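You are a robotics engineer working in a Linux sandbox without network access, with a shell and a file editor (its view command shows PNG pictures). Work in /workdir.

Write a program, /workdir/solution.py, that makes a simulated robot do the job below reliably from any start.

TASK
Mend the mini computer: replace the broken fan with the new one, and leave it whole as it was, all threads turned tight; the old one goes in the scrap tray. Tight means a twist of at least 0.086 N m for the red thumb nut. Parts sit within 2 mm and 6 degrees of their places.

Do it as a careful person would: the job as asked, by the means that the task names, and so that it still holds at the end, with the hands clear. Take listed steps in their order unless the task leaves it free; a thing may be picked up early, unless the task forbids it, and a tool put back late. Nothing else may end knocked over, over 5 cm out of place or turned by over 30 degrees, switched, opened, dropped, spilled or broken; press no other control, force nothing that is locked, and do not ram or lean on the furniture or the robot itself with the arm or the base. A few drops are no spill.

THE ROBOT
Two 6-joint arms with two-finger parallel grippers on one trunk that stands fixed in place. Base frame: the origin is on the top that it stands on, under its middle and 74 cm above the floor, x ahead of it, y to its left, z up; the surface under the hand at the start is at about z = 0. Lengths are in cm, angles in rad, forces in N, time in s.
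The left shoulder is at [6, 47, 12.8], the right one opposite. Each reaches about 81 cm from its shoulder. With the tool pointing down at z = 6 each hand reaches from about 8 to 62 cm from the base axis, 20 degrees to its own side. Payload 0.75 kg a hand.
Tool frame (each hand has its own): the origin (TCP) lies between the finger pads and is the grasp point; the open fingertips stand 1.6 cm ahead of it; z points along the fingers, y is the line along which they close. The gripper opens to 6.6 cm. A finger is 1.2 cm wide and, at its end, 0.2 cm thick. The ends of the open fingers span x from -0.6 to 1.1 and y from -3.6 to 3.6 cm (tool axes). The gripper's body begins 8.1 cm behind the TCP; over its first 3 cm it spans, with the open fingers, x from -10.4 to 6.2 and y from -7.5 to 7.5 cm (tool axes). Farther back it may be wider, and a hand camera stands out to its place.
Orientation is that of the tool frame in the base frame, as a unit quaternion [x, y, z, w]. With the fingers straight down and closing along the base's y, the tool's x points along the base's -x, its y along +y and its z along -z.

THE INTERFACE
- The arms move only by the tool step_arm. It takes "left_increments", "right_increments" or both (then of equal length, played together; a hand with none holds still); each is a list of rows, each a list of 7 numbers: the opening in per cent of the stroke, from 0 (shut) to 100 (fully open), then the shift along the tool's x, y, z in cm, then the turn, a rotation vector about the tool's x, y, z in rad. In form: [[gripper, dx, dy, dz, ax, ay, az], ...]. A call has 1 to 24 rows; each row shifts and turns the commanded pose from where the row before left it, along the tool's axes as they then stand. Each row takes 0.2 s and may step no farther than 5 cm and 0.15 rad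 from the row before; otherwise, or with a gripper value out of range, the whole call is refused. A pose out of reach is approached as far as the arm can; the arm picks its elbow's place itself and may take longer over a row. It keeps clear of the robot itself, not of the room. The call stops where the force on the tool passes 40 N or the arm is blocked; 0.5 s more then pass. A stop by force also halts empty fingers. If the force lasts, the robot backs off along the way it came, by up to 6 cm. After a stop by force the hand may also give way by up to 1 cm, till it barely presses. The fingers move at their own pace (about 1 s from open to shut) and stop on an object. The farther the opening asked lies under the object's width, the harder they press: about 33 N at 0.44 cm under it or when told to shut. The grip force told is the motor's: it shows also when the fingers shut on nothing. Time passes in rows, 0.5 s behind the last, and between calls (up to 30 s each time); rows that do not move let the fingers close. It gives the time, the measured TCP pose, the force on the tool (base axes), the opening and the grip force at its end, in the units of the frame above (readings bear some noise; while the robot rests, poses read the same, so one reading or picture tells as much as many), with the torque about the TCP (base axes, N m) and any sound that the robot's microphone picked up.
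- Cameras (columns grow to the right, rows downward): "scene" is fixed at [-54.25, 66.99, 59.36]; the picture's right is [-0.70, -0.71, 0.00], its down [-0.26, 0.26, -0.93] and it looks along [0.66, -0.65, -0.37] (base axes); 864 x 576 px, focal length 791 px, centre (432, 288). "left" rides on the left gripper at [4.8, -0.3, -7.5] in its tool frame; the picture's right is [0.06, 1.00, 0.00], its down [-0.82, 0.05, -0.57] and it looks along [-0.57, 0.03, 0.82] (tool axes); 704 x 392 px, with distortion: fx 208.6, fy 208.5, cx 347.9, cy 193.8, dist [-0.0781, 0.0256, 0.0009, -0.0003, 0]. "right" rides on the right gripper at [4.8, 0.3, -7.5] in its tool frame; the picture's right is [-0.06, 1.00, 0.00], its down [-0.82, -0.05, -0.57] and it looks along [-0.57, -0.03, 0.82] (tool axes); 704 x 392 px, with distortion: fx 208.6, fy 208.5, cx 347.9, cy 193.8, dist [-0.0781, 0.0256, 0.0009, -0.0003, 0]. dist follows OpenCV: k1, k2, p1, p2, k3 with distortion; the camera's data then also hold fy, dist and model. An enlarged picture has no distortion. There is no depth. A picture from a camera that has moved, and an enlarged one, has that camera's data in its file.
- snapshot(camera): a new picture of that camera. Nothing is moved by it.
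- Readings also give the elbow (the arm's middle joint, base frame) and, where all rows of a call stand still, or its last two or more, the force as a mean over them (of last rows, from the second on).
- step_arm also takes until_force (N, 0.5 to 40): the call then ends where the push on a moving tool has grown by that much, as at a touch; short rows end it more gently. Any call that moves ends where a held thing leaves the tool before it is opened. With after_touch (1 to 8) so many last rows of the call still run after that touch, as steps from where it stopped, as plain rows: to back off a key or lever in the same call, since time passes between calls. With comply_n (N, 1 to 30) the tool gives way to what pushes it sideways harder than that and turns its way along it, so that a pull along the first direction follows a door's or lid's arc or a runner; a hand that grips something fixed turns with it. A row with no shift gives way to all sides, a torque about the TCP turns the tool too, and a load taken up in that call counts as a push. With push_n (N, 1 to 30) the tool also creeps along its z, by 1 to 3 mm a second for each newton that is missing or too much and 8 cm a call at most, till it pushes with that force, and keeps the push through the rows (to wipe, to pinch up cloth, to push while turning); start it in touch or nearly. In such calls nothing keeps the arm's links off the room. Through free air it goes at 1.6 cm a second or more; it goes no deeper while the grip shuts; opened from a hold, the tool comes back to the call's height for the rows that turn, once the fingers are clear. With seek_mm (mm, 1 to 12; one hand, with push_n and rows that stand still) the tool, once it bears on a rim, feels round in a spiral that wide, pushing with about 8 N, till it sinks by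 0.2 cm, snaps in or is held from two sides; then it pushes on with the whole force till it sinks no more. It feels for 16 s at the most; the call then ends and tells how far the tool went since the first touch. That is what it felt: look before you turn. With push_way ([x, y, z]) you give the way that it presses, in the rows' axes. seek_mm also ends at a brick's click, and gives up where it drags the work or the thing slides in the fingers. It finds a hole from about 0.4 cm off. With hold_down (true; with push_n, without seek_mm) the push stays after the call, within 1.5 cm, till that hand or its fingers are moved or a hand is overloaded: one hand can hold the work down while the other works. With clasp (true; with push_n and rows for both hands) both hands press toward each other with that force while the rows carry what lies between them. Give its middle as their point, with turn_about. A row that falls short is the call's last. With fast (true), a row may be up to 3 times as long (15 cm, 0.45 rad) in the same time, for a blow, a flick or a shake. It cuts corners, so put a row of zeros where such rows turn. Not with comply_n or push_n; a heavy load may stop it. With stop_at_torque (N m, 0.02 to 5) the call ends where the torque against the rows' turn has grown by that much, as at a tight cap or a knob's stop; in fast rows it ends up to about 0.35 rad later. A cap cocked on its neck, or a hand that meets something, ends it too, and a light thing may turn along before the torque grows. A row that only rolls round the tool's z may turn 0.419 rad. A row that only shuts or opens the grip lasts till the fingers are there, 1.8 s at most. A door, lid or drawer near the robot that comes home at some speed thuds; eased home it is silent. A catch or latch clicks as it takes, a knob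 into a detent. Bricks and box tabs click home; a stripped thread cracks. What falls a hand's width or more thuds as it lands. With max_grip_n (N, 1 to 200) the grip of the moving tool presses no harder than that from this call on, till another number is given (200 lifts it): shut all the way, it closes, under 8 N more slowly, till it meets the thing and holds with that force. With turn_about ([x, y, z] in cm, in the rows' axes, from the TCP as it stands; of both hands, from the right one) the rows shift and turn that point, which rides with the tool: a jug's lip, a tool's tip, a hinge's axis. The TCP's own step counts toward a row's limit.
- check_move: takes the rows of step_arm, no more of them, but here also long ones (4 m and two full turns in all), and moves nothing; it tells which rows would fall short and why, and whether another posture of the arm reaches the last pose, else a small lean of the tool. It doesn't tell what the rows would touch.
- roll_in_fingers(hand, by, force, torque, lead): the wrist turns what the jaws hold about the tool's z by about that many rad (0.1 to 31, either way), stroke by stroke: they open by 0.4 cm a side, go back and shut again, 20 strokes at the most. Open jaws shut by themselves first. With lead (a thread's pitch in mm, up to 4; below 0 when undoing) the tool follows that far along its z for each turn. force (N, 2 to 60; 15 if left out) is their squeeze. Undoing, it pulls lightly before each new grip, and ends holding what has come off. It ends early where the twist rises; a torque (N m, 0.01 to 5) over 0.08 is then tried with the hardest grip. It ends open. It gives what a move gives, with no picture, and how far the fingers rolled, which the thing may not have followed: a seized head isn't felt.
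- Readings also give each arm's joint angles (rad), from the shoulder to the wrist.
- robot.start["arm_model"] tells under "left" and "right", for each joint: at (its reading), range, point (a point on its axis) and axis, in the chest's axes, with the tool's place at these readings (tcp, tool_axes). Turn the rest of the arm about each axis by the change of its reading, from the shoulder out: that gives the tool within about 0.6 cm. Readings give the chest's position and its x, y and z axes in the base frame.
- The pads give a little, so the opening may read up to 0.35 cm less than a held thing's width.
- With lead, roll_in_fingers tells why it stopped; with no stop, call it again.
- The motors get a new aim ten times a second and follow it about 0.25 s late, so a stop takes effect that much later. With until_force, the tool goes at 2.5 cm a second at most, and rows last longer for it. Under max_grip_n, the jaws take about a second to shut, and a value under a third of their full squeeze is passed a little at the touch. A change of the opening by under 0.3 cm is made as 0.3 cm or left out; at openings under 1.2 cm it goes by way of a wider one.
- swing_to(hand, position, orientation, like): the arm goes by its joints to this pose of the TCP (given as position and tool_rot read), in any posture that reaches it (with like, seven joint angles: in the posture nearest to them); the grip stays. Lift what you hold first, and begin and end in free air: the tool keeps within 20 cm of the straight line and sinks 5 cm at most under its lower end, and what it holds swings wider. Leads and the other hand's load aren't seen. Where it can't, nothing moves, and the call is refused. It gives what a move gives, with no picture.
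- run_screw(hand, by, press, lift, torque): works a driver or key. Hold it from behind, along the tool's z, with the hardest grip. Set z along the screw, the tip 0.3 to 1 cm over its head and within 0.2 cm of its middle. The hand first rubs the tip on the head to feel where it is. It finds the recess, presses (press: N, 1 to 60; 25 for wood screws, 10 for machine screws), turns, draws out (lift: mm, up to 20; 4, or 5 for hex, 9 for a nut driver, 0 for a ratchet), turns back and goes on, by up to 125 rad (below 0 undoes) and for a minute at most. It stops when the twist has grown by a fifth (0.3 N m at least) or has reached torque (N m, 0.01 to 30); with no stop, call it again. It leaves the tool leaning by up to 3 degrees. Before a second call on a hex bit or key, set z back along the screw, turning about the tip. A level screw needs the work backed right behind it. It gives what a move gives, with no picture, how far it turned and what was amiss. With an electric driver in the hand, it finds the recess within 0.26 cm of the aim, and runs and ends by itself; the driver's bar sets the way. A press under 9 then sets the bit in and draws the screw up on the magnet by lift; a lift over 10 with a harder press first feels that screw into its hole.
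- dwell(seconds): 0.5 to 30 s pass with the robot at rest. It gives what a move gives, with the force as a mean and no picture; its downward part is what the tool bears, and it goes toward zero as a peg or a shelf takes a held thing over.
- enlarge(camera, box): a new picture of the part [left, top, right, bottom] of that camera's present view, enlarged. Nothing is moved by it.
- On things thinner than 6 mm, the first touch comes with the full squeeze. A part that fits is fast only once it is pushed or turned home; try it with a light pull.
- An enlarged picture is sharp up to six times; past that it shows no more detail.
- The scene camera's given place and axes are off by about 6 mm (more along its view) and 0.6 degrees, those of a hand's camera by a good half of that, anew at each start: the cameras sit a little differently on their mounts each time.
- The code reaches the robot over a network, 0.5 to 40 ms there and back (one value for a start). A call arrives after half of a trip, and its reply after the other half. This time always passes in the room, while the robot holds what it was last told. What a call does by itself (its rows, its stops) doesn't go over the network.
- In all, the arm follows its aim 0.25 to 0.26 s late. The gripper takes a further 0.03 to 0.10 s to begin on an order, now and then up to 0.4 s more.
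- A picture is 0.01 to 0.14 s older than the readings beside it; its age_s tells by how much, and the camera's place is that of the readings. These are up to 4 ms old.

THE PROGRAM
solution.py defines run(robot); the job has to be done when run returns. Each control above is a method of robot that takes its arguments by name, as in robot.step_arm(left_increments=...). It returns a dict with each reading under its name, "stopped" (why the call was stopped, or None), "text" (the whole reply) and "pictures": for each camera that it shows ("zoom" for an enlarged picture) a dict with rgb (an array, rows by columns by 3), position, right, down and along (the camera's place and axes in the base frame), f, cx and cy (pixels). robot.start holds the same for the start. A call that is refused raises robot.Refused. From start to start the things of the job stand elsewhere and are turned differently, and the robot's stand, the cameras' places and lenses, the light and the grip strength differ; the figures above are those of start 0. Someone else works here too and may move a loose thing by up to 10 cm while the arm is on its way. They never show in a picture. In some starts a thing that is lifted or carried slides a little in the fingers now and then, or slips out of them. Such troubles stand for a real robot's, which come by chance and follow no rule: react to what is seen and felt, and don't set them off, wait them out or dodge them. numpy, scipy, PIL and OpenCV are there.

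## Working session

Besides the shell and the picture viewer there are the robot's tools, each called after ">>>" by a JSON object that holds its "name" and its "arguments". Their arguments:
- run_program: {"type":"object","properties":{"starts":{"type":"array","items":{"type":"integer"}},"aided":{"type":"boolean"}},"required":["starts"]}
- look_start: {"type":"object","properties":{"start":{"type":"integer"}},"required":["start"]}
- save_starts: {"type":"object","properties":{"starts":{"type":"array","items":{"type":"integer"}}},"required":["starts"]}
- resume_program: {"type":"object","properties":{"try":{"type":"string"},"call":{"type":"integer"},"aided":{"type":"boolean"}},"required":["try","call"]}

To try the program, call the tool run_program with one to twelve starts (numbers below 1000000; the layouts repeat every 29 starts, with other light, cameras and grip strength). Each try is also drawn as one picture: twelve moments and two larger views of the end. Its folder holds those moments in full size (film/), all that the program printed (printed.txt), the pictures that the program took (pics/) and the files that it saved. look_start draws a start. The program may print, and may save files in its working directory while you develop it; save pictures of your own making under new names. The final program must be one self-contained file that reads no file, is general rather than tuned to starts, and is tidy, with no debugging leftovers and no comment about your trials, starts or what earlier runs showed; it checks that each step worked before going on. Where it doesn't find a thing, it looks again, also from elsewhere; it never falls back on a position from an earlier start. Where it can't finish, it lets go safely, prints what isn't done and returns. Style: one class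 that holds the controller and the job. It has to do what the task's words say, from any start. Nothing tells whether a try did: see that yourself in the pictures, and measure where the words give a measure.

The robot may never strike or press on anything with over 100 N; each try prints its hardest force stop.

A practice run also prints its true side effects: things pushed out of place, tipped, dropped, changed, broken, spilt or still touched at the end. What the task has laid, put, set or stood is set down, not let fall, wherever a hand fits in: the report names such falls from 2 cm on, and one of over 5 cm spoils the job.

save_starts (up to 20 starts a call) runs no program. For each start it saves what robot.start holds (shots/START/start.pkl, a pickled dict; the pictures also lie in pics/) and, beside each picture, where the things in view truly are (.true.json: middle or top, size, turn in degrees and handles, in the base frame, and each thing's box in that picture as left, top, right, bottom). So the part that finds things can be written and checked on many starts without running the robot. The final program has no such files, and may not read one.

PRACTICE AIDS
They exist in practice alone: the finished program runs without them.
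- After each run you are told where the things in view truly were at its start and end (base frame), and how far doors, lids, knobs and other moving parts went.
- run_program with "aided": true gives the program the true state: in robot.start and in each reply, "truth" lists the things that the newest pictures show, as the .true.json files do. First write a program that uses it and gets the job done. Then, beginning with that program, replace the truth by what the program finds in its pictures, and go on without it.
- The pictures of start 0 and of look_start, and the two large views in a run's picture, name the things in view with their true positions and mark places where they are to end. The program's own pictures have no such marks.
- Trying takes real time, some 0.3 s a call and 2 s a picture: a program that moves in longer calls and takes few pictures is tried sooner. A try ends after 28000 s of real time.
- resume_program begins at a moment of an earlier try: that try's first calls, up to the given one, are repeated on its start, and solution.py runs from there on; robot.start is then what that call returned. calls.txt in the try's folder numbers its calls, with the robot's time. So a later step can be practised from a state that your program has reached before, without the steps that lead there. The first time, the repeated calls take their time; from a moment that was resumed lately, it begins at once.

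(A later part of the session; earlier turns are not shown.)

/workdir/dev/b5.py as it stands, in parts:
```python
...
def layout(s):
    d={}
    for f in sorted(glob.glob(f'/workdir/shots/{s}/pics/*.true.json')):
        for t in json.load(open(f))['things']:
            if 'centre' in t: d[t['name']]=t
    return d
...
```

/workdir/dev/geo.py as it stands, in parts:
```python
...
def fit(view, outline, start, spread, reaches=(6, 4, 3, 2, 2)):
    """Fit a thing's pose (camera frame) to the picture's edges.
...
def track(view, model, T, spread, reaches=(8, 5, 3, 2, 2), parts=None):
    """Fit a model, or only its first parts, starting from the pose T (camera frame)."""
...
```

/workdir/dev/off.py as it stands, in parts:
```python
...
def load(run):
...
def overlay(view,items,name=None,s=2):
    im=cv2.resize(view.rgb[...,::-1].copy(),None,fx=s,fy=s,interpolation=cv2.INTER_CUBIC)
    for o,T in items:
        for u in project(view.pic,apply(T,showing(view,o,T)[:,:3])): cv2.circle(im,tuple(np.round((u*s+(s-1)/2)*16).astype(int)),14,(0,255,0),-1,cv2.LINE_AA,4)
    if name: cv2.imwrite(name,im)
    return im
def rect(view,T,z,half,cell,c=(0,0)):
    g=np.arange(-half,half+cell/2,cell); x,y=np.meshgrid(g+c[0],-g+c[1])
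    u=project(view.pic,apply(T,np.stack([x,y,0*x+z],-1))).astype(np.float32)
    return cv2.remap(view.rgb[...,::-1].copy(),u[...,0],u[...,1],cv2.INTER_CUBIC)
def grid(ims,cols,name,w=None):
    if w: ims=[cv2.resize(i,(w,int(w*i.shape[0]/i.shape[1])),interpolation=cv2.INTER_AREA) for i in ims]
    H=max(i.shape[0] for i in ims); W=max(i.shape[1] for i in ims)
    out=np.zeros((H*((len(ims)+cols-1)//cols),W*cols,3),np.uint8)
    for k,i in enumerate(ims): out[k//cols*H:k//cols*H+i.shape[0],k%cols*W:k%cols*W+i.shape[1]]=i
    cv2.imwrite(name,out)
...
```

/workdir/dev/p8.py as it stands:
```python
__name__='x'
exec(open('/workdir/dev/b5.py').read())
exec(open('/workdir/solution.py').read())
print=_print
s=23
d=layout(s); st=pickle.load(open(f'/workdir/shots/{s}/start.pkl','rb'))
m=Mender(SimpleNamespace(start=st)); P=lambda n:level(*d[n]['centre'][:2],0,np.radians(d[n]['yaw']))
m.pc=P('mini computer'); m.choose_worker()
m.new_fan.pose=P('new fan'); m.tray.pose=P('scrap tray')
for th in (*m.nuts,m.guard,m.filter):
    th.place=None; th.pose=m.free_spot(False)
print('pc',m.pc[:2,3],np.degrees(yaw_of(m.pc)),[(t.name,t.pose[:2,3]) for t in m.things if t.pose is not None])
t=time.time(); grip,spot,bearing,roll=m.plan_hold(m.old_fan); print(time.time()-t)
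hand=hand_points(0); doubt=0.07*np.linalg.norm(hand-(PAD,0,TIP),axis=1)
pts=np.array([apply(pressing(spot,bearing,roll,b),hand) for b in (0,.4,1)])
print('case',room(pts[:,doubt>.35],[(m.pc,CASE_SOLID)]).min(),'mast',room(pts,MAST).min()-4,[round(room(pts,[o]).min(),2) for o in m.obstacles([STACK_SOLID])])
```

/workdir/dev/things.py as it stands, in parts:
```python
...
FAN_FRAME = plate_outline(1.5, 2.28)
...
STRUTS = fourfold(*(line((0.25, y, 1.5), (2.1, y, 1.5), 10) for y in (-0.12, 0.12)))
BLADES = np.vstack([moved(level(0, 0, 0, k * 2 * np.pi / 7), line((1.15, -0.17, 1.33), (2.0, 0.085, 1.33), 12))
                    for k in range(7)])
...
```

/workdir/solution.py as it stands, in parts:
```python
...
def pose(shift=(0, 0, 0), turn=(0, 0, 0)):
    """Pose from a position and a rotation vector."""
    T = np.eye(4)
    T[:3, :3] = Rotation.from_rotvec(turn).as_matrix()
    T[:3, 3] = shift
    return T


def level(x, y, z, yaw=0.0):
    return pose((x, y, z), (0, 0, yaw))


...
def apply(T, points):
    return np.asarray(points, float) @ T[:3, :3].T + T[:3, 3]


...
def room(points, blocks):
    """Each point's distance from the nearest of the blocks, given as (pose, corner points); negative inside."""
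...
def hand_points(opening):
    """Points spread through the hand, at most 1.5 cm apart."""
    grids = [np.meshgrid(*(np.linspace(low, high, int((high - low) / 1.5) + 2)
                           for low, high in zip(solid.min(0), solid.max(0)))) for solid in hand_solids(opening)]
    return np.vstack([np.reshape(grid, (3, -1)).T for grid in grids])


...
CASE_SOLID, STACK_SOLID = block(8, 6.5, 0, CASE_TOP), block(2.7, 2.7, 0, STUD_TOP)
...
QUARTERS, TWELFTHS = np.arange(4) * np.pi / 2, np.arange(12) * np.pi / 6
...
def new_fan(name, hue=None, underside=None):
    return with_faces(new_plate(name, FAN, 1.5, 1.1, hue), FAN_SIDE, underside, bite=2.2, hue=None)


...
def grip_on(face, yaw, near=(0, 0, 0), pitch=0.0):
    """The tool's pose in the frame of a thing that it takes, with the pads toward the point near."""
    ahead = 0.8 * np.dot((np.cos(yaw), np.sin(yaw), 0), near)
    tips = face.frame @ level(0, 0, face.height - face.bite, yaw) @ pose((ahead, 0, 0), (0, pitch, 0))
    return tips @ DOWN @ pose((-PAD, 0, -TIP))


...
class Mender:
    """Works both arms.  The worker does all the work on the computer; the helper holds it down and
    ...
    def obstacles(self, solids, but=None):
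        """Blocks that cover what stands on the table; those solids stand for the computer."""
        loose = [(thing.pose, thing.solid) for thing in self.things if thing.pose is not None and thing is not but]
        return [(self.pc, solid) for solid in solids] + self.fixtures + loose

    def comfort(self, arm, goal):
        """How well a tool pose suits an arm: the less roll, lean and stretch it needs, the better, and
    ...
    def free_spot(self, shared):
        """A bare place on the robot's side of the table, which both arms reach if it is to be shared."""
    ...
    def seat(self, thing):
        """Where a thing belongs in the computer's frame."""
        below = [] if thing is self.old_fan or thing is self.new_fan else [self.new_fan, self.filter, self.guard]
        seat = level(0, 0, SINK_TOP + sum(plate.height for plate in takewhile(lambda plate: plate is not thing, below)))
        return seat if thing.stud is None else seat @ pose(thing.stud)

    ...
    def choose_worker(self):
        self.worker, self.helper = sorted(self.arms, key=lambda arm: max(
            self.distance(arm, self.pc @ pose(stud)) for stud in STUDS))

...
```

```bash
cd /workdir && cat dev/harness.py dev/mk.py dev/p7.py dev/off.py dev/z7.py dev/sub.py; ls dev/old runs | tail -80
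```

```text
import pickle,base64,zlib,traceback,time
np.set_printoptions(precision=3,suppress=True,linewidth=220)
MM=np.array([10,10,10,57.3,57.3,57.3])
_print=print; BRIEF=[]
def print(*a,**k):
    t=' '.join(map(str,a))
    with open('log.txt','a') as f: f.write(t+'\n')
    if 'forced' not in t and t.startswith(('Trouble','Thumb','The comp','Not done','stopped','Traceback','CUT','SWING','CK end')): _print(CUR[0],t[:900])
CUR=[0]
class Counter:
    def __init__(s,robot,n): s.r=robot; s.n=n; s.start=robot.start; s.Refused=robot.Refused; s.truth=robot.start.get('truth')
    def __getattr__(s,name):
        f=getattr(s.r,name)
        def g(**k):
            r=f(**k); s.n+=1
            if 'truth' in r: s.truth=r['truth']
            for l in r['text'].split('\n'):
                if 'sound' in l or 'heard' in l: print('SOUND',s.n,l)
            return r
        return g
class Stop(Exception): pass
CK={}; VIEWS=[]; T0=time.time(); FAILS=[]
def ck(m,name):
    d={k:v for k,v in vars(m).items() if k!='robot' and not callable(v)}
    d['now']={k:v for k,v in d['now'].items() if k!='pictures'}
    CK[name]=(m.robot.n,pickle.dumps(d)); print('CK',name,'call',m.robot.n,'t',m.now['t'],'real',round(time.time()-T0),flush=True)
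def keep(view,tag,**k):
    VIEWS.append(dict(tag=str(len(VIEWS)),kind=tag,pic={a:b for a,b in view.pic.items() if a!='rgb'},png=cv2.imencode('.png',view.rgb)[1],camera=view.camera,free=cv2.imencode('.png',view.free)[1],**k))
def begin(m,k,name):
    if k<getattr(m,'step',0): return False
    m.step=CUR[0]=k; print('=====',k,name); ck(m,str(k))
    if k>=UNTIL: raise Stop()
    return True
def fail(m,trouble):
    FAILS.append(trouble); print('FAIL at call',m.robot.n,' < '.join(f'{f.name}:{f.lineno}' for f in traceback.extract_tb(trouble.__traceback__)[::-1]))
    ck(m,f'f{len(FAILS)}')
    if len(FAILS)>=MAXFAIL: raise Stop()
def say(m,tag,hand='left'):
    print(tag,'|',' | '.join(l for l in m.now['text'].split('\n') if not l.startswith(('right_' if hand=='left' else 'left_','chest',hand+'_elbow',hand+' joints'))))
def exp(m): m.mend()
def run(robot):
    if STATE:
        m=Mender.__new__(Mender); m.__dict__.update(pickle.loads(zlib.decompress(base64.b64decode(STATE[1])))); m.robot=Counter(robot,STATE[0])
    else: m=Mender(Counter(robot,0))
    try: exp(m)
    except Stop: print('stopped')
    except Exception as e: print('Traceback',repr(e)[:200]); print(' ',traceback.format_exc())
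    ck(m,'end')
    pickle.dump(CK,open('ck.pkl','wb')); pickle.dump(VIEWS,open('views.pkl','wb'))
"""usage: [UNTIL=k] [MAXFAIL=n] [EXP=x.py] mk.py [run checkpoint] | mk.py final  -> solution.py"""
import sys,base64,zlib,pickle,os
src=''.join(open('/workdir/dev/'+p+'.py').read() for p in('geo','things','ctl','see','job'))
if sys.argv[1:]==['final']:
    src=''.join(l for l in src.splitlines(True) if not l.rstrip().endswith('#D'))
else:
    state=None
    if len(sys.argv)>1:
        ck=pickle.load(open(f'/workdir/runs/{sys.argv[1]}/ck.pkl','rb'))
        if len(sys.argv)==2: print({k:v[0] for k,v in ck.items()}); sys.exit()
        n,blob=ck[sys.argv[2]]; state=(n,base64.b64encode(zlib.compress(blob)).decode()); print('resume at call',n)
    E=os.environ.get
    src+=f"\nSTATE={state!r}\nUNTIL={E('UNTIL',99)}\nMAXFAIL={E('MAXFAIL',4)}\n"+open('/workdir/dev/harness.py').read()
    if E('EXP'): src+=open('/workdir/dev/'+E('EXP')).read()
compile(src,'solution.py','exec')
open('/workdir/solution.py','w').write(src)
__name__='x'
exec(open('/workdir/dev/b5.py').read())
exec(open('/workdir/solution.py').read())
print=_print
import time
for s in map(int,sys.argv[1:] or range(29)):
    d=layout(s); st=pickle.load(open(f'/workdir/shots/{s}/start.pkl','rb'))
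    m=Mender(SimpleNamespace(start=st)); P=lambda n:level(*d[n]['centre'][:2],0,np.radians(d[n]['yaw']))
    m.pc=P('mini computer'); m.choose_worker()
    m.new_fan.pose=P('new fan'); m.tray.pose=P('scrap tray') if 'scrap tray' in d else None
    for th in (*m.nuts,m.guard,m.filter):
        th.place=None; th.pose=m.free_spot(False)
    out=[]
    for th in (*m.nuts,m.guard,m.filter,m.new_fan):
        arm=m.arm_for(th.pose,m.worker); t=time.process_time(); g=m.best_grip(arm,th); t=time.process_time()-t
        out.append('%s %.0f %.1f %.1f'%(arm.hand[0],np.degrees(tilt_of(g@DOWN)),m.ease(arm,th.pose@g,span(th,inv(g)),th)-m.comfort(arm,th.pose@g),m.comfort(arm,th.pose@g)))
    print(s,' | '.join(out),round(t,2),end=' ')
    grip,*press=m.plan_hold(m.old_fan)
# offline helpers
import pickle,sys,os
exec(open('/workdir/dev/geo.py').read()); exec(open('/workdir/dev/things.py').read())
np.set_printoptions(precision=3,suppress=True,linewidth=200)
def load(run):
    out={}
    for v in pickle.load(open(f'/workdir/runs/{run}/views.pkl','rb')):
        pic=dict(v['pic'],rgb=cv2.imdecode(v['png'],1))
        w=view_of(pic,v['camera']); w.free=cv2.imdecode(v['free'],0)
        for k in v:
            if k not in('pic','png','free','camera'): setattr(w,k,v[k])
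        out[v['tag']]=w
    return out
def overlay(view,items,name=None,s=2):
    im=cv2.resize(view.rgb[...,::-1].copy(),None,fx=s,fy=s,interpolation=cv2.INTER_CUBIC)
    for o,T in items:
        for u in project(view.pic,apply(T,showing(view,o,T)[:,:3])): cv2.circle(im,tuple(np.round((u*s+(s-1)/2)*16).astype(int)),14,(0,255,0),-1,cv2.LINE_AA,4)
    if name: cv2.imwrite(name,im)
    return im
def rect(view,T,z,half,cell,c=(0,0)):
    g=np.arange(-half,half+cell/2,cell); x,y=np.meshgrid(g+c[0],-g+c[1])
    u=project(view.pic,apply(T,np.stack([x,y,0*x+z],-1))).astype(np.float32)
    return cv2.remap(view.rgb[...,::-1].copy(),u[...,0],u[...,1],cv2.INTER_CUBIC)
def grid(ims,cols,name,w=None):
    if w: ims=[cv2.resize(i,(w,int(w*i.shape[0]/i.shape[1])),interpolation=cv2.INTER_AREA) for i in ims]
    H=max(i.shape[0] for i in ims); W=max(i.shape[1] for i in ims)
    out=np.zeros((H*((len(ims)+cols-1)//cols),W*cols,3),np.uint8)
    for k,i in enumerate(ims): out[k//cols*H:k//cols*H+i.shape[0],k%cols*W:k%cols*W+i.shape[1]]=i
    cv2.imwrite(name,out)
def shape_fit(model,theta,views,Ts,reaches=(4,3,2,2),sig=None,hide=None,fixT=False):
    """model(theta)->outline (fixed point count). joint fit of theta and poses"""
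    theta=np.array(theta,float); t0=theta.copy(); n=len(theta); Ts=list(Ts)
    sig=np.full(n,.3) if sig is None else np.array(sig)
    for reach in reaches:
        o=model(theta); data=[]
        for v,T in zip(views,Ts):
            w=hide(v,T) if hide else v
            oo=np.c_[o[:,:9]]; s=showing(w,oo,T)
            idx=np.nonzero((oo[:,None,:6]==s[None,:,:6]).all(2).any(1))[0]
            e,nn,f=nearest_edges(w,o[idx],T,reach); data.append((idx[f],e[f],nn[f]))
        def res(x):
            o=model(x[:n]); out=[(x[:n]-t0)/sig*.3]
            for k,(v,T,(idx,e,nn)) in enumerate(zip(views,Ts,data)):
                Tk=T if fixT else nudge(T,x[n+6*k:n+6*k+6])
                out.append(((e-project(v.pic,apply(Tk,o[idx,:3])))*nn).sum(1))
            return np.concatenate(out)
        r=least_squares(res,np.r_[theta,np.zeros(0 if fixT else 6*len(Ts))],loss='cauchy',f_scale=.3*reach,x_scale='jac')
        theta=r.x[:n]
        if not fixT: Ts=[nudge(T,r.x[n+6*k:n+6*k+6]) for k,T in enumerate(Ts)]
    print('theta',theta,'median px',np.median(np.abs(r.fun[n:])).round(2))
    return theta,Ts
NAMES={'broken fan':'broken','new fan':'new fan','dust filter':'filter','finger guard':'guard','thumb nut':'nut'}
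def tell(m,th):
    m.look(m.scene)
    for t in m.robot.truth or []:
        if NAMES[th.name] in t['name'] and t['foot_top_z'][0]<7.75+(th.stud is None)*9: print('DROPPED',t['name'],apply(inv(flat(m.pc)),t['centre']).round(1),t['centre'],'tilt',t['tilt'],'z',t['foot_top_z'])
_travel=Mender.travel
def travel(m,arm,goal):
    th=arm.held
    if not hasattr(m,'rng'): m.rng=np.random.default_rng(int(1000*abs(m.arms[0].aim).sum())); m.dropped=[]
    if th is not None and th.place is None:
        key=[t is th for t in m.things].index(True)
        a,b,c=m.tool(arm)[:2,3],goal[:2,3],m.pc[:2,3]
        out=np.linalg.norm(a-c)<6; back=np.linalg.norm(b-c)<8
        if key not in m.dropped and out!=back and (back or th is m.old_fan or m.rng.random()<0.5):
            m.dropped.append(key)
            near,far=(a,b) if out else (b,a)
            near=(m.pc@m.seat(th))[:2,3]
            p=near+(far-near)/np.linalg.norm(far-near)*m.rng.uniform(0,11)
            T=level(*p,CLEAR,yaw_of(m.aimed(arm)@DOWN))@DOWN
            _travel(m,arm,T@pose((-arm.hold[0,3],0,0)))
            m.jaws(arm,FULL_OPEN if th.stud is None else 3.0)
            m.free_hands(); m.withdraw(); tell(m,th)
            raise RuntimeError('forced drop of '+th.name)
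    _travel(m,arm,goal)
Mender.travel=travel
def sub(f,a,b):
    f='/workdir/dev/'+f+'.py'; s=open(f).read(); assert s.count(a)==1,(f,s.count(a),a); open(f,'w').write(s.replace(a,b))
def between(f,a,b,new):
    f='/workdir/dev/'+f+'.py'; s=open(f).read(); i=s.index(a); j=s.index(b,i) if b else len(s); open(f,'w').write(s[:i]+new+s[j:])
030_start13
031_start0
031_start2
031_start22
031_start25
031_start26
031_start5
032_start0
032_start12
032_start14
032_start19
032_start21
032_start23
032_start28
032_start3
032_start4
032_start5
032_start6
032_start8
033_start3
034_start19
034_start23
034_start4
036_start30
037_start30
037_start34
037_start35
037_start36
037_start39
037_start40
037_start41
037_start44
037_start45
037_start46
037_start53
037_start56
038_start35
039_start30
039_start34
039_start35
039_start36
039_start39
039_start40
039_start41
039_start44
039_start45
039_start46
039_start53
039_start56
040_start40
041_start45
042_start122
042_start151
042_start33
042_start37
042_start48
042_start57
042_start63
042_start64
042_start66
042_start69
042_start93
042_start98
043_start98
044_start122
045_start48
046_start48
047_start48
048_start0
048_start1
048_start12
048_start14
048_start2
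048_start21
048_start22
048_start25
048_start26
048_start3
048_start5
048_start9
```

```bash
cd /workdir && grep -n "def comfort" -A8 dev/old/v47/ctl.py; cat dev/b5.py | head -20; sed -e '$d' dev/p7.py | sed -e "s/,round(t,2),end=' ')/,round(t,2))/" > dev/p8.py; time python3 dev/p8.py
```

```text
249:    def comfort(self, arm, goal):
250-        """How well a tool pose suits an arm: the less roll, lean and stretch it needs, the better."""
251-        roll, stretch = self.roll_for(arm, goal), np.linalg.norm(self.excess(arm, level(0, 0, 4) @ goal))
252-        return -0.25 * roll - 9 * (roll > 2.75) - 3 * stretch - 2 * tilt_of(goal @ DOWN) ** 2
253-
254-    def ease(self, arm, goal, width, but=None):
255-        """How good a tool pose is, by its comfort and the room for the hand, open round a thing of that width."""
256-        hand = hand_points(min(width + 1.6, FULL_OPEN))
257-        points, computer = apply(goal, hand), [CASE_SOLID, block(2.7, 2.7, 0, self.stack_top()), *STUD_SOLIDS]
exec(open('/workdir/dev/off.py').read())
import json,glob
def layout(s):
    d={}
    for f in sorted(glob.glob(f'/workdir/shots/{s}/pics/*.true.json')):
        for t in json.load(open(f))['things']:
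            if 'centre' in t: d[t['name']]=t
    return d
def corners(t):
    h=np.array(t['size'][:2])/2
    return apply(level(*t['centre'][:2],0,np.radians(t['yaw'])),[(a*h[0],b*h[1],0) for a,b in((1,1),(1,-1),(-1,-1),(-1,1))])[:,:2]
def gap(A,B):
    P=np.vstack([A[i]+np.outer(np.linspace(0,1,60),A[(i+1)%4]-A[i]) for i in range(4)])
    return min(-cv2.pointPolygonTest(B.astype(np.float32),tuple(map(float,p)),True) for p in P)
if __name__=='__main__':
  ims=[]
  for s in range(29):
    d=layout(s); im=np.full((400,330,3),255,np.uint8); px=lambda p:np.round(np.c_[(165-np.array(p)[...,1]*4).ravel(),(330-np.array(p)[...,0]*4).ravel()]).astype(np.int32)
    for y in(47,-47): cv2.circle(im,tuple(px([6,y])[0]),57*4,(200,200,200),1)
    for n,c in(('mini computer',(120,120,120)),('new fan',(0,100,255)),('scrap tray',(0,200,200)),('leaflet',(200,100,0))):
0 l 0 2.5 -0.0 | l 0 2.5 -0.0 | l 0 2.5 -0.5 | l 0 2.5 -0.4 | r 0 2.5 -0.0 0.12
1 l 0 1.7 -0.0 | l 0 2.5 -0.1 | l 0 1.2 -0.3 | l 0 1.2 -0.4 | l 0 2.5 -0.4 0.12
2 l 0 2.5 -0.0 | l 0 2.5 -0.3 | l 0 2.5 -0.4 | l 0 1.4 -0.3 | r 0 2.5 -0.2 0.12
3 l 0 2.2 -0.1 | l 0 2.5 -0.0 | l 0 2.5 -0.5 | l 0 2.0 -0.4 | l 0 2.4 -0.4 0.12
4 l 0 2.5 -0.0 | l 0 2.5 -0.0 | l 0 2.5 -0.4 | l 0 2.5 -0.5 | r 0 2.5 -0.2 0.12
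5 r 0 2.5 -0.4 | r 0 2.5 -0.1 | r 0 1.7 -0.1 | r 0 1.2 -0.3 | r 0 2.5 -0.1 0.13
6 r 0 2.5 -0.0 | r 0 2.5 -0.0 | r 0 2.5 -0.0 | r 0 2.5 -0.1 | r 0 2.5 -0.3 0.12
7 l 0 2.5 -0.1 | l 0 2.5 -0.0 | l 0 2.5 -0.4 | l 0 2.5 -0.7 | r 0 2.5 -0.1 0.12
8 l 0 2.5 -0.0 | l 0 2.5 -0.0 | l 0 2.3 -0.4 | l 0 2.5 -0.5 | r 0 2.5 -0.1 0.13
9 l 0 2.0 -0.1 | l 0 2.5 -0.3 | l 0 1.5 -0.4 | l 0 1.8 -0.4 | l 0 2.5 -0.3 0.14
10 l 0 2.5 -0.0 | l 0 2.5 -0.1 | l 0 2.5 -0.4 | l 0 2.5 -0.7 | r 0 2.5 -0.1 0.12
11 l 0 2.5 -0.0 | l 0 2.5 -0.0 | l 0 2.3 -0.4 | l 0 2.5 -0.4 | r 0 2.5 -0.0 0.12
12 l 0 2.2 -0.0 | l 0 2.5 -0.3 | l 0 1.8 -0.3 | l 0 2.3 -0.4 | r 0 2.3 -0.0 0.11
13 l 0 2.5 -0.4 | l 0 2.5 -0.0 | l 0 2.5 -0.7 | l 0 1.4 -0.4 | r 0 2.5 -0.0 0.12
14 l 0 2.5 -0.4 | l 0 2.5 -0.1 | l 0 2.5 -0.3 | l 0 2.5 -0.5 | l 0 2.5 -0.5 0.12
15 l 0 2.5 -0.1 | l 0 2.5 -0.1 | l 0 2.5 -0.5 | l 0 2.5 -0.7 | r 0 2.5 -0.2 0.12
16 l 0 2.5 -0.0 | l 0 2.5 -0.3 | l 0 2.5 -0.4 | l 0 1.5 -0.4 | r 0 2.5 -0.0 0.11
17 l 0 2.5 -0.1 | l 0 2.5 -0.1 | l 0 2.5 -0.5 | l 0 2.3 -0.3 | r 0 2.5 -0.3 0.11
18 l 0 2.2 -0.1 | l 0 2.5 -0.4 | l 0 1.9 -0.3 | l 0 2.3 -0.4 | l 0 2.5 -0.2 0.12
19 l 0 2.5 -0.1 | l 0 2.5 -0.0 | l 0 2.5 -0.4 | l 0 2.5 -0.4 | l 0 -2.3 -0.1 0.13
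20 l 0 2.5 -0.0 | l 0 2.5 -0.0 | l 0 2.5 -0.4 | l 0 2.3 -0.3 | r 0 2.5 -0.2 0.11
21 l 0 2.5 -0.0 | l 0 2.5 -0.2 | l 0 2.3 -0.3 | l 0 1.9 -0.5 | l 0 2.5 -0.6 0.12
22 l 0 1.6 -0.0 | l 0 2.5 -0.0 | l 0 2.3 -0.4 | l 0 2.5 -0.5 | r 0 2.5 -0.0 0.11
23 l 0 2.5 -0.1 | l 0 2.5 -0.3 | l 0 1.4 -0.4 | l 0 0.1 -0.3 | r 0 2.2 -0.3 0.12
24 l 0 2.5 -0.1 | l 0 2.5 -0.0 | l 0 2.5 -0.5 | l 0 2.2 -0.4 | r 0 2.5 -0.0 0.12
25 l 0 1.9 -0.0 | l 0 2.5 -0.1 | l 0 1.0 -0.4 | l 0 1.8 -0.4 | l 0 2.5 -0.1 0.12
26 l 0 2.2 -0.1 | l 0 2.5 -0.2 | l 0 2.5 -0.6 | l 0 1.4 -0.5 | l 0 2.5 -0.4 0.11
27 l 0 2.4 -0.5 | l 0 2.5 -0.3 | l 0 2.5 -0.4 | l 0 1.8 -0.3 | l 0 2.5 -0.6 0.11
28 r 0 2.5 -0.2 | r 0 2.5 -0.1 | r 0 2.5 -0.1 | r 0 -0.1 -0.4 | r 0 2.5 -0.4 0.1
real	0m34.491s
user	0m33.836s
sys	0m0.184s
```

```bash
cd /workdir && cat > dev/p9.py <<'E'
__name__='x'
exec(open('/workdir/dev/b5.py').read())
exec(open('/workdir/solution.py').read())
print=_print
for s in map(int,sys.argv[1:] or range(29)):
    d=layout(s); st=pickle.load(open(f'/workdir/shots/{s}/start.pkl','rb'))
    m=Mender(SimpleNamespace(start=st)); P=lambda n:level(*d[n]['centre'][:2],0,np.radians(d[n]['yaw']))
    m.pc=P('mini computer'); m.choose_worker()
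    m.new_fan.pose=P('new fan'); m.tray.pose=P('scrap tray') if 'scrap tray' in d else None
    print(s,'pc',m.pc[:2,3],'fan',m.new_fan.pose[:2,3],'tray',m.tray.pose[:2,3])
    for th in (*m.nuts,m.guard,m.filter):
        th.place=None; th.pose=m.free_spot(False); print('  ',th.name,th.pose[:2,3])
    m.old_fan.place=None
    th=m.new_fan
    for arm in m.arms:
      for yaw in QUARTERS:
        for near in (0,1):
            g=grip_on(th,yaw,th.binding*near); goal=th.pose@g
            pts=apply(goal,hand_points(6.6))
            obs=m.obstacles([CASE_SOLID],th)
            gaps=[room(pts,[o]).min() for o in obs]
            print(arm.hand,round(yaw,2),near,'comfort %.2f'%m.comfort(arm,goal),'at pc %.2f'%m.comfort(arm,m.pc@m.seat(th)@g),'gap %.2f'%min(gaps),np.argmin(gaps),'binding',g[:3,0]@th.binding>0)
E
python3 dev/p9.py 19; grep -n "grip\|shut" runs/034_start19/log.txt | head -40
```

```text
19 pc [27.   1.7] fan [ 6.  -8.6] tray [ 25.6 -28.2]
   thumb nut [14. 11.]
   thumb nut [19.  19.5]
   finger guard [ 9.5 19.5]
   dust filter [ 0. 16.]
left 0.0 0 comfort -0.11 at pc -0.18 gap 0.62 2 binding True
left 0.0 1 comfort -0.11 at pc -0.18 gap -0.58 2 binding True
left 1.57 0 comfort -0.50 at pc -0.21 gap -1.53 1 binding True
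left 1.57 1 comfort -0.51 at pc -0.22 gap -1.34 1 binding True
left 3.14 0 comfort -0.68 at pc -0.61 gap -2.69 2 binding False
left 3.14 1 comfort -0.67 at pc -0.60 gap -2.62 2 binding False
left 4.71 0 comfort -0.28 at pc -0.57 gap -1.26 1 binding False
left 4.71 1 comfort -0.28 at pc -0.56 gap -1.49 1 binding False
right 0.0 0 comfort -0.67 at pc -9.75 gap 0.62 2 binding True
right 0.0 1 comfort -0.68 at pc -9.75 gap -0.58 2 binding True
right 1.57 0 comfort -0.28 at pc -0.36 gap -1.53 1 binding True
right 1.57 1 comfort -0.29 at pc -0.37 gap -1.34 1 binding True
right 3.14 0 comfort -0.11 at pc -0.03 gap -2.69 2 binding False
right 3.14 1 comfort -0.10 at pc -0.03 gap -2.62 2 binding False
right 4.71 0 comfort -0.50 at pc -0.42 gap -1.26 1 binding False
right 4.71 1 comfort -0.49 at pc -0.42 gap -1.49 1 binding False
46:  shut 1.48 31.7 [-0.4  0.9 19.7]
49:  shut 1.51 15.6 [-0.5  0.5 19.6]
52:  shut 1.51 15.4 [-0.2  0.4 19.7]
55:  shut 1.49 16.2 [-0.7  0.2 19.4]
58:  shut 1.49 15.3 [-0.1  0.4 19.1]
61:  shut 1.49 16.1 [-0.5 -0.2 18.8]
64:  shut 1.49 12.6 [-0.6  0.1 18.3]
68:  shut 1.48 15.2 [-0.8  0.2 19.5]
78:  shut 1.46 32.0 [-0.2 -0.3 20.9]
91:  shut 1.48 32.0 [ 0.9 -0.3 18. ]
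95:  shut 1.51 15.5 [ 0.   0.8 20.3]
99:  shut 1.49 15.0 [-0.1  0.  18.2]
102:  shut 1.49 15.8 [-0.8  0.1 18.6]
105:  shut 1.49 12.6 [-0.3  0.2 18.2]
109:  shut 1.49 15.9 [ 0.8  0.2 18.4]
112:  shut 1.49 15.4 [-0.4  0.8 18.3]
127:  shut 4.91 32.0 [19.9 -0.4 17. ]
160:  shut 4.91 31.8 [19.8 -0.8 18.3]
222:  shut 4.91 31.6 [20.5  0.2 20.1]
287:  shut 4.93 32.2 [20.3 -0.8 19.8]
361:  shut 4.9 32.0 [ 3.4  0.5 19.9]
376:  shut 4.91 31.8 [-12.5   0.2  20.5]
439:  shut 4.88 31.7 [-12.1  -0.2  17.4]
484:  shut 4.9 32.2 [-12.4   1.1  17.1]
520:  shut 1.46 32.1 [ 3.5  0.1 19.3]
535:  shut 1.49 15.6 [-0.9 -0.4 18.2]
538:  shut 1.49 16.1 [-0.5 -0.4 19.2]
542:  shut 1.49 15.5 [ 0.2 -0.  19.6]
546:  shut 1.49 12.2 [-0.1 -0.1 18.7]
550:  shut 1.48 15.7 [-0.9 -0.2 19.2]
554:  shut 1.49 15.3 [ 0.8  0.3 20.4]
558:  shut 1.46 32.2 [-0.6  0.6 21.6]
563:  shut 1.48 32.2 [ 0.  -0.7 20.5]
575:  shut 1.46 32.0 [ 2.8 -0.8 19.1]
597:  shut 1.51 15.5 [ 0.8  0.3 19.4]
600:  shut 1.51 15.4 [-1.   0.  20.6]
603:  shut 1.51 15.2 [-0.6  0.3 21.4]
607:  shut 1.49 15.0 [-0.2 -0.  19.8]
611:  shut 1.49 15.2 [ 0.3 -0.1 20.3]
614:  shut 1.49 15.3 [ 0.7  0.2 19.9]
```

```bash
cd /workdir && sed -n '/===== 6/,/===== 7/p' runs/042_start48/log.txt | cut -c1-200 | head -30; sed -n '/===== 6/,/===== 7/p' runs/047_start48/log.txt | cut -c1-200 | head -10; grep -n "MAST" dev/old/v42/ctl.py | head
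```

```text
===== 6 fit the new fan
CK 6 call 411 t 980.5 real 923
 loose 146 0.95 [ 0.3 -4.3 -0.4 -0.   0.3  0.5]
 loose 147 0.88 [-0.1  0.3  0.4  0.  -0.2  0.2]
  settle 3 [ 1.1 -0.5  3.1 -0.2  0.4  0.2]
 loose 148 0.86 [-0.2 -0.2  0.2 -0.   0.1  0. ]
  settle 2 [ 0.1 -0.5 -0.5  0.   0.  -0.1]
  shut 4.91 33.5 [-12.4   0.5  20.5]
 load 149 0.81 [ 0.2  0.1  0.1 -0.1  0.1  0.5]
 pc 150 0.96 [27.438  1.78   7.801] [-105.758    0.147]
  settle 2 [ 0.7  0.5  0.9  0.1 -0.1  0. ]
 pc 151 1.0 [27.455  1.785  7.804] [-105.768    0.25 ]
 load 152 0.82 [ 0.2  0.  -0.2 -0.  -0.3 -0.1]
  settle 1 [-0.1 -0.1  0.9  0.1 -0.1 -0.1]
 pc 153 0.96 [27.457  1.79   7.807] [-105.798    0.232]
 load 154 0.86 [-0.1 -0.   0.   0.1  0.2 -0. ]
  dipped [[-0.1, -0.2, -2.4], [-0.3, -0.1, -2.9]] 0.62
 pc 155 1.0 [27.441  1.753  7.798] [-105.827    0.141]
 load 156 0.88 [ 0. -0. -0. -0. -0.  0.]
  torques [ 0.   0.8  1.7 -0.  -0.3 -0. ] lever [ 0.   -0.47 -0.28  0.    0.01 -0.  ] [1.24, -2.34, 3.51] [0.18, 0.07, -0.01] fix [ 0.  -0.3  0.   0.   0.   0.1]
 pc 157 1.0 [27.46   1.767  7.82 ] [-105.713    0.184]
 load 158 0.84 [ 0.  0. -0.  0. -0. -0.]
  slide -3.0 lift 3.51 studs [8.5  8.67] [ 0.4  0.6 85.8  1.3 -1.2  0. ] miss [-0.   0.6 -3.5 -0.1 -0.1 -0.2] pivot [ 0.  0. -0.  0. -0. -0.] case [-0.1  0.1  0.2 -0.1 -0.1  0.1]
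  torques [ 0.   2.5  2.4  0.1 -0.3 -0. ] lever [ 0.   -0.47 -0.28  0.    0.01 -0.  ] [1.39, -3.71, 5.65] [0.17, 0.11, -0.01] fix [ 0.1 -0.4  0.   0.1  0.1  0.1]
 pc 159 1.0 [27.458  1.772  7.815] [-105.714    0.088]
 load 160 0.87 [ 0.  0. -0.  0. -0. -0.]
  slide -6.3 lift 5.65 studs [8.48 8.67] [ 0.3  0.4 85.7  1.3 -1.3  0.1] miss [-0.2  0.2 -3.9 -0.1 -0.  -0.1] pivot [ 0.1  0.  -0.   0.  -0.  -0. ] case [-0.3 -0.   0.2 -0.1  0.   0.1]
  torques [ 0.   4.8  1.6 -0.1  0.   0. ] lever [ 0.   -0.47 -0.28  0.    0.01 -0.  ] [0.4, -1.39, 6.01] [0.14, 0.08, -0.02] fix [ 0.1 -0.5  0.   0.2  0.2  0.1]
 pc 161 1.0 [27.47   1.756  7.843] [-105.734    0.177]
 load 162 0.86 [ 0.  0. -0. -0. -0. -0.]
5:MAST = [(np.eye(4), block(5, 5, 0, 6)), (np.eye(4), block(3, 3, 0, 60))]
27:        self.fixtures = list(MAST)
```

View /workdir/shots/19/pics/000_scene.png

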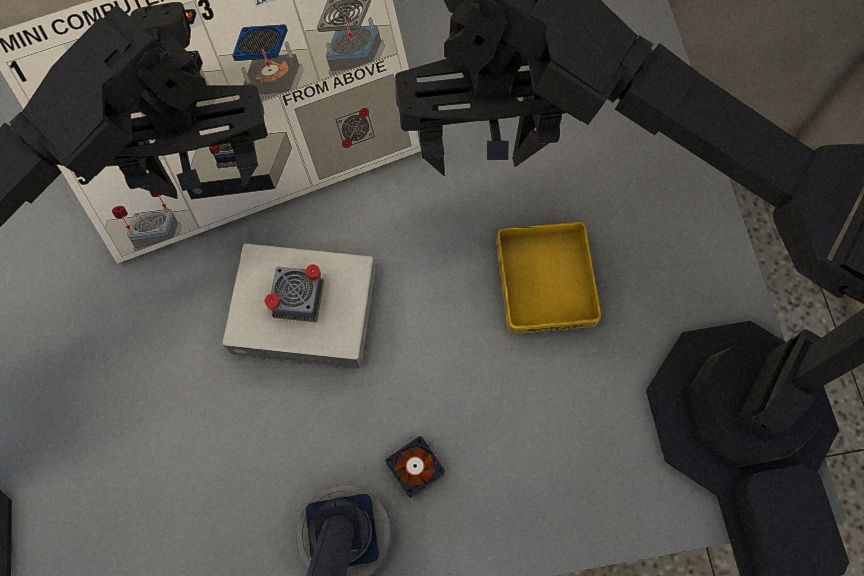

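```bash
cd /workdir && cat dev/vv.py; cat > dev/p10.py <<'E'
exec(open('/workdir/dev/off.py').read())
V=load('048_start21')
ims=[]
for k in V:
    v=V[k]
    if v.kind=='loose' and 150<int(k)<175 and v.T is not None:
        T=v.T
        marks=[(BLADES,T@level(0,0,0,t)) for t in QUARTERS]+[(STRUTS,T)]
        print(k,[round(fit(v,*m,np.full(6,.001),(3,2))[1],2) for m in marks], 'fan',round(track(v,new_fan('x'),T,(.5,.5,.3,.01,.01,.1))[1],2),(v.camera@T)[:3,3])
        if k in('155','163','164'):
            ims.append(rect(v,T,1.5,3,0.012))
            ims.append(overlay(v,[(STRUTS,T),(FAN_FRAME,T)],s=1))
grid(ims,2,'m1.png',520)
E
python3 dev/p10.py
```

```text
# usage: vv.py cols width run:idx ...
exec(open('/workdir/dev/off.py').read())
ims=[];C={}
for a in sys.argv[3:]:
    r,k=a.split(':')
    if r not in C: C[r]={v['tag']:v for v in pickle.load(open(f'/workdir/runs/{r}/views.pkl','rb'))}
    v=C[r][k]; pic=dict(v['pic'],rgb=cv2.imdecode(v['png'],1)); w=view_of(pic,v['camera']); w.free=cv2.imdecode(v['free'],0)
    im=overlay(w,v.get('items',[]) if os.environ.get('O') else []); im=cv2.convertScaleAbs(im,alpha=1.35); cv2.putText(im,a[4:],(8,40),0,1.3,(0,255,255),2); ims.append(im)
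grid(ims,int(sys.argv[1]),'/workdir/m1.png',int(sys.argv[2]))
152 [0.2, 0.2, 0.2, 0.21, 0.97] fan 0.81 [ 30.143 -11.62    0.377]
153 [0.29, 0.25, 0.27, 0.43, 0.3] fan 0.31 [ 29.451 -12.427   0.017]
154 [0.17, 0.96, 0.25, 0.39, 0.2] fan 0.94 [36.858  6.783  0.061]
155 [0.99, 0.19, 0.23, 0.24, 0.2] fan 0.94 [36.904  6.789  0.057]
156 [0.88, 0.32, 0.18, 0.11, 0.16] fan 0.9 [36.922  6.799  0.058]
163 [0.13, 0.14, 0.25, 0.2, 0.81] fan 0.8 [27.609 12.21   4.226]
164 [0.23, 0.12, 0.18, 0.19, 0.9] fan 0.7 [27.594 12.264  4.256]
165 [0.19, 0.13, 0.19, 0.15, 0.91] fan 0.69 [27.674 12.229  4.256]
168 [0.27, 0.18, 0.18, 0.29, 0.85] fan 0.82 [ 9.62  14.363  0.003]
169 [0.19, 0.19, 0.18, 0.21, 0.9] fan 0.76 [ 9.68  14.317  0.024]
170 [0.26, 0.24, 0.23, 0.31, 0.84] fan 0.79 [ 9.627 14.357  0.001]
171 [0.18, 0.25, 0.18, 0.24, 0.93] fan 0.75 [ 9.654 14.347  0.004]
172 [0.1, 0.13, 0.18, 0.18, 0.99] fan 0.72 [ 9.653 14.332  0.02 ]
```

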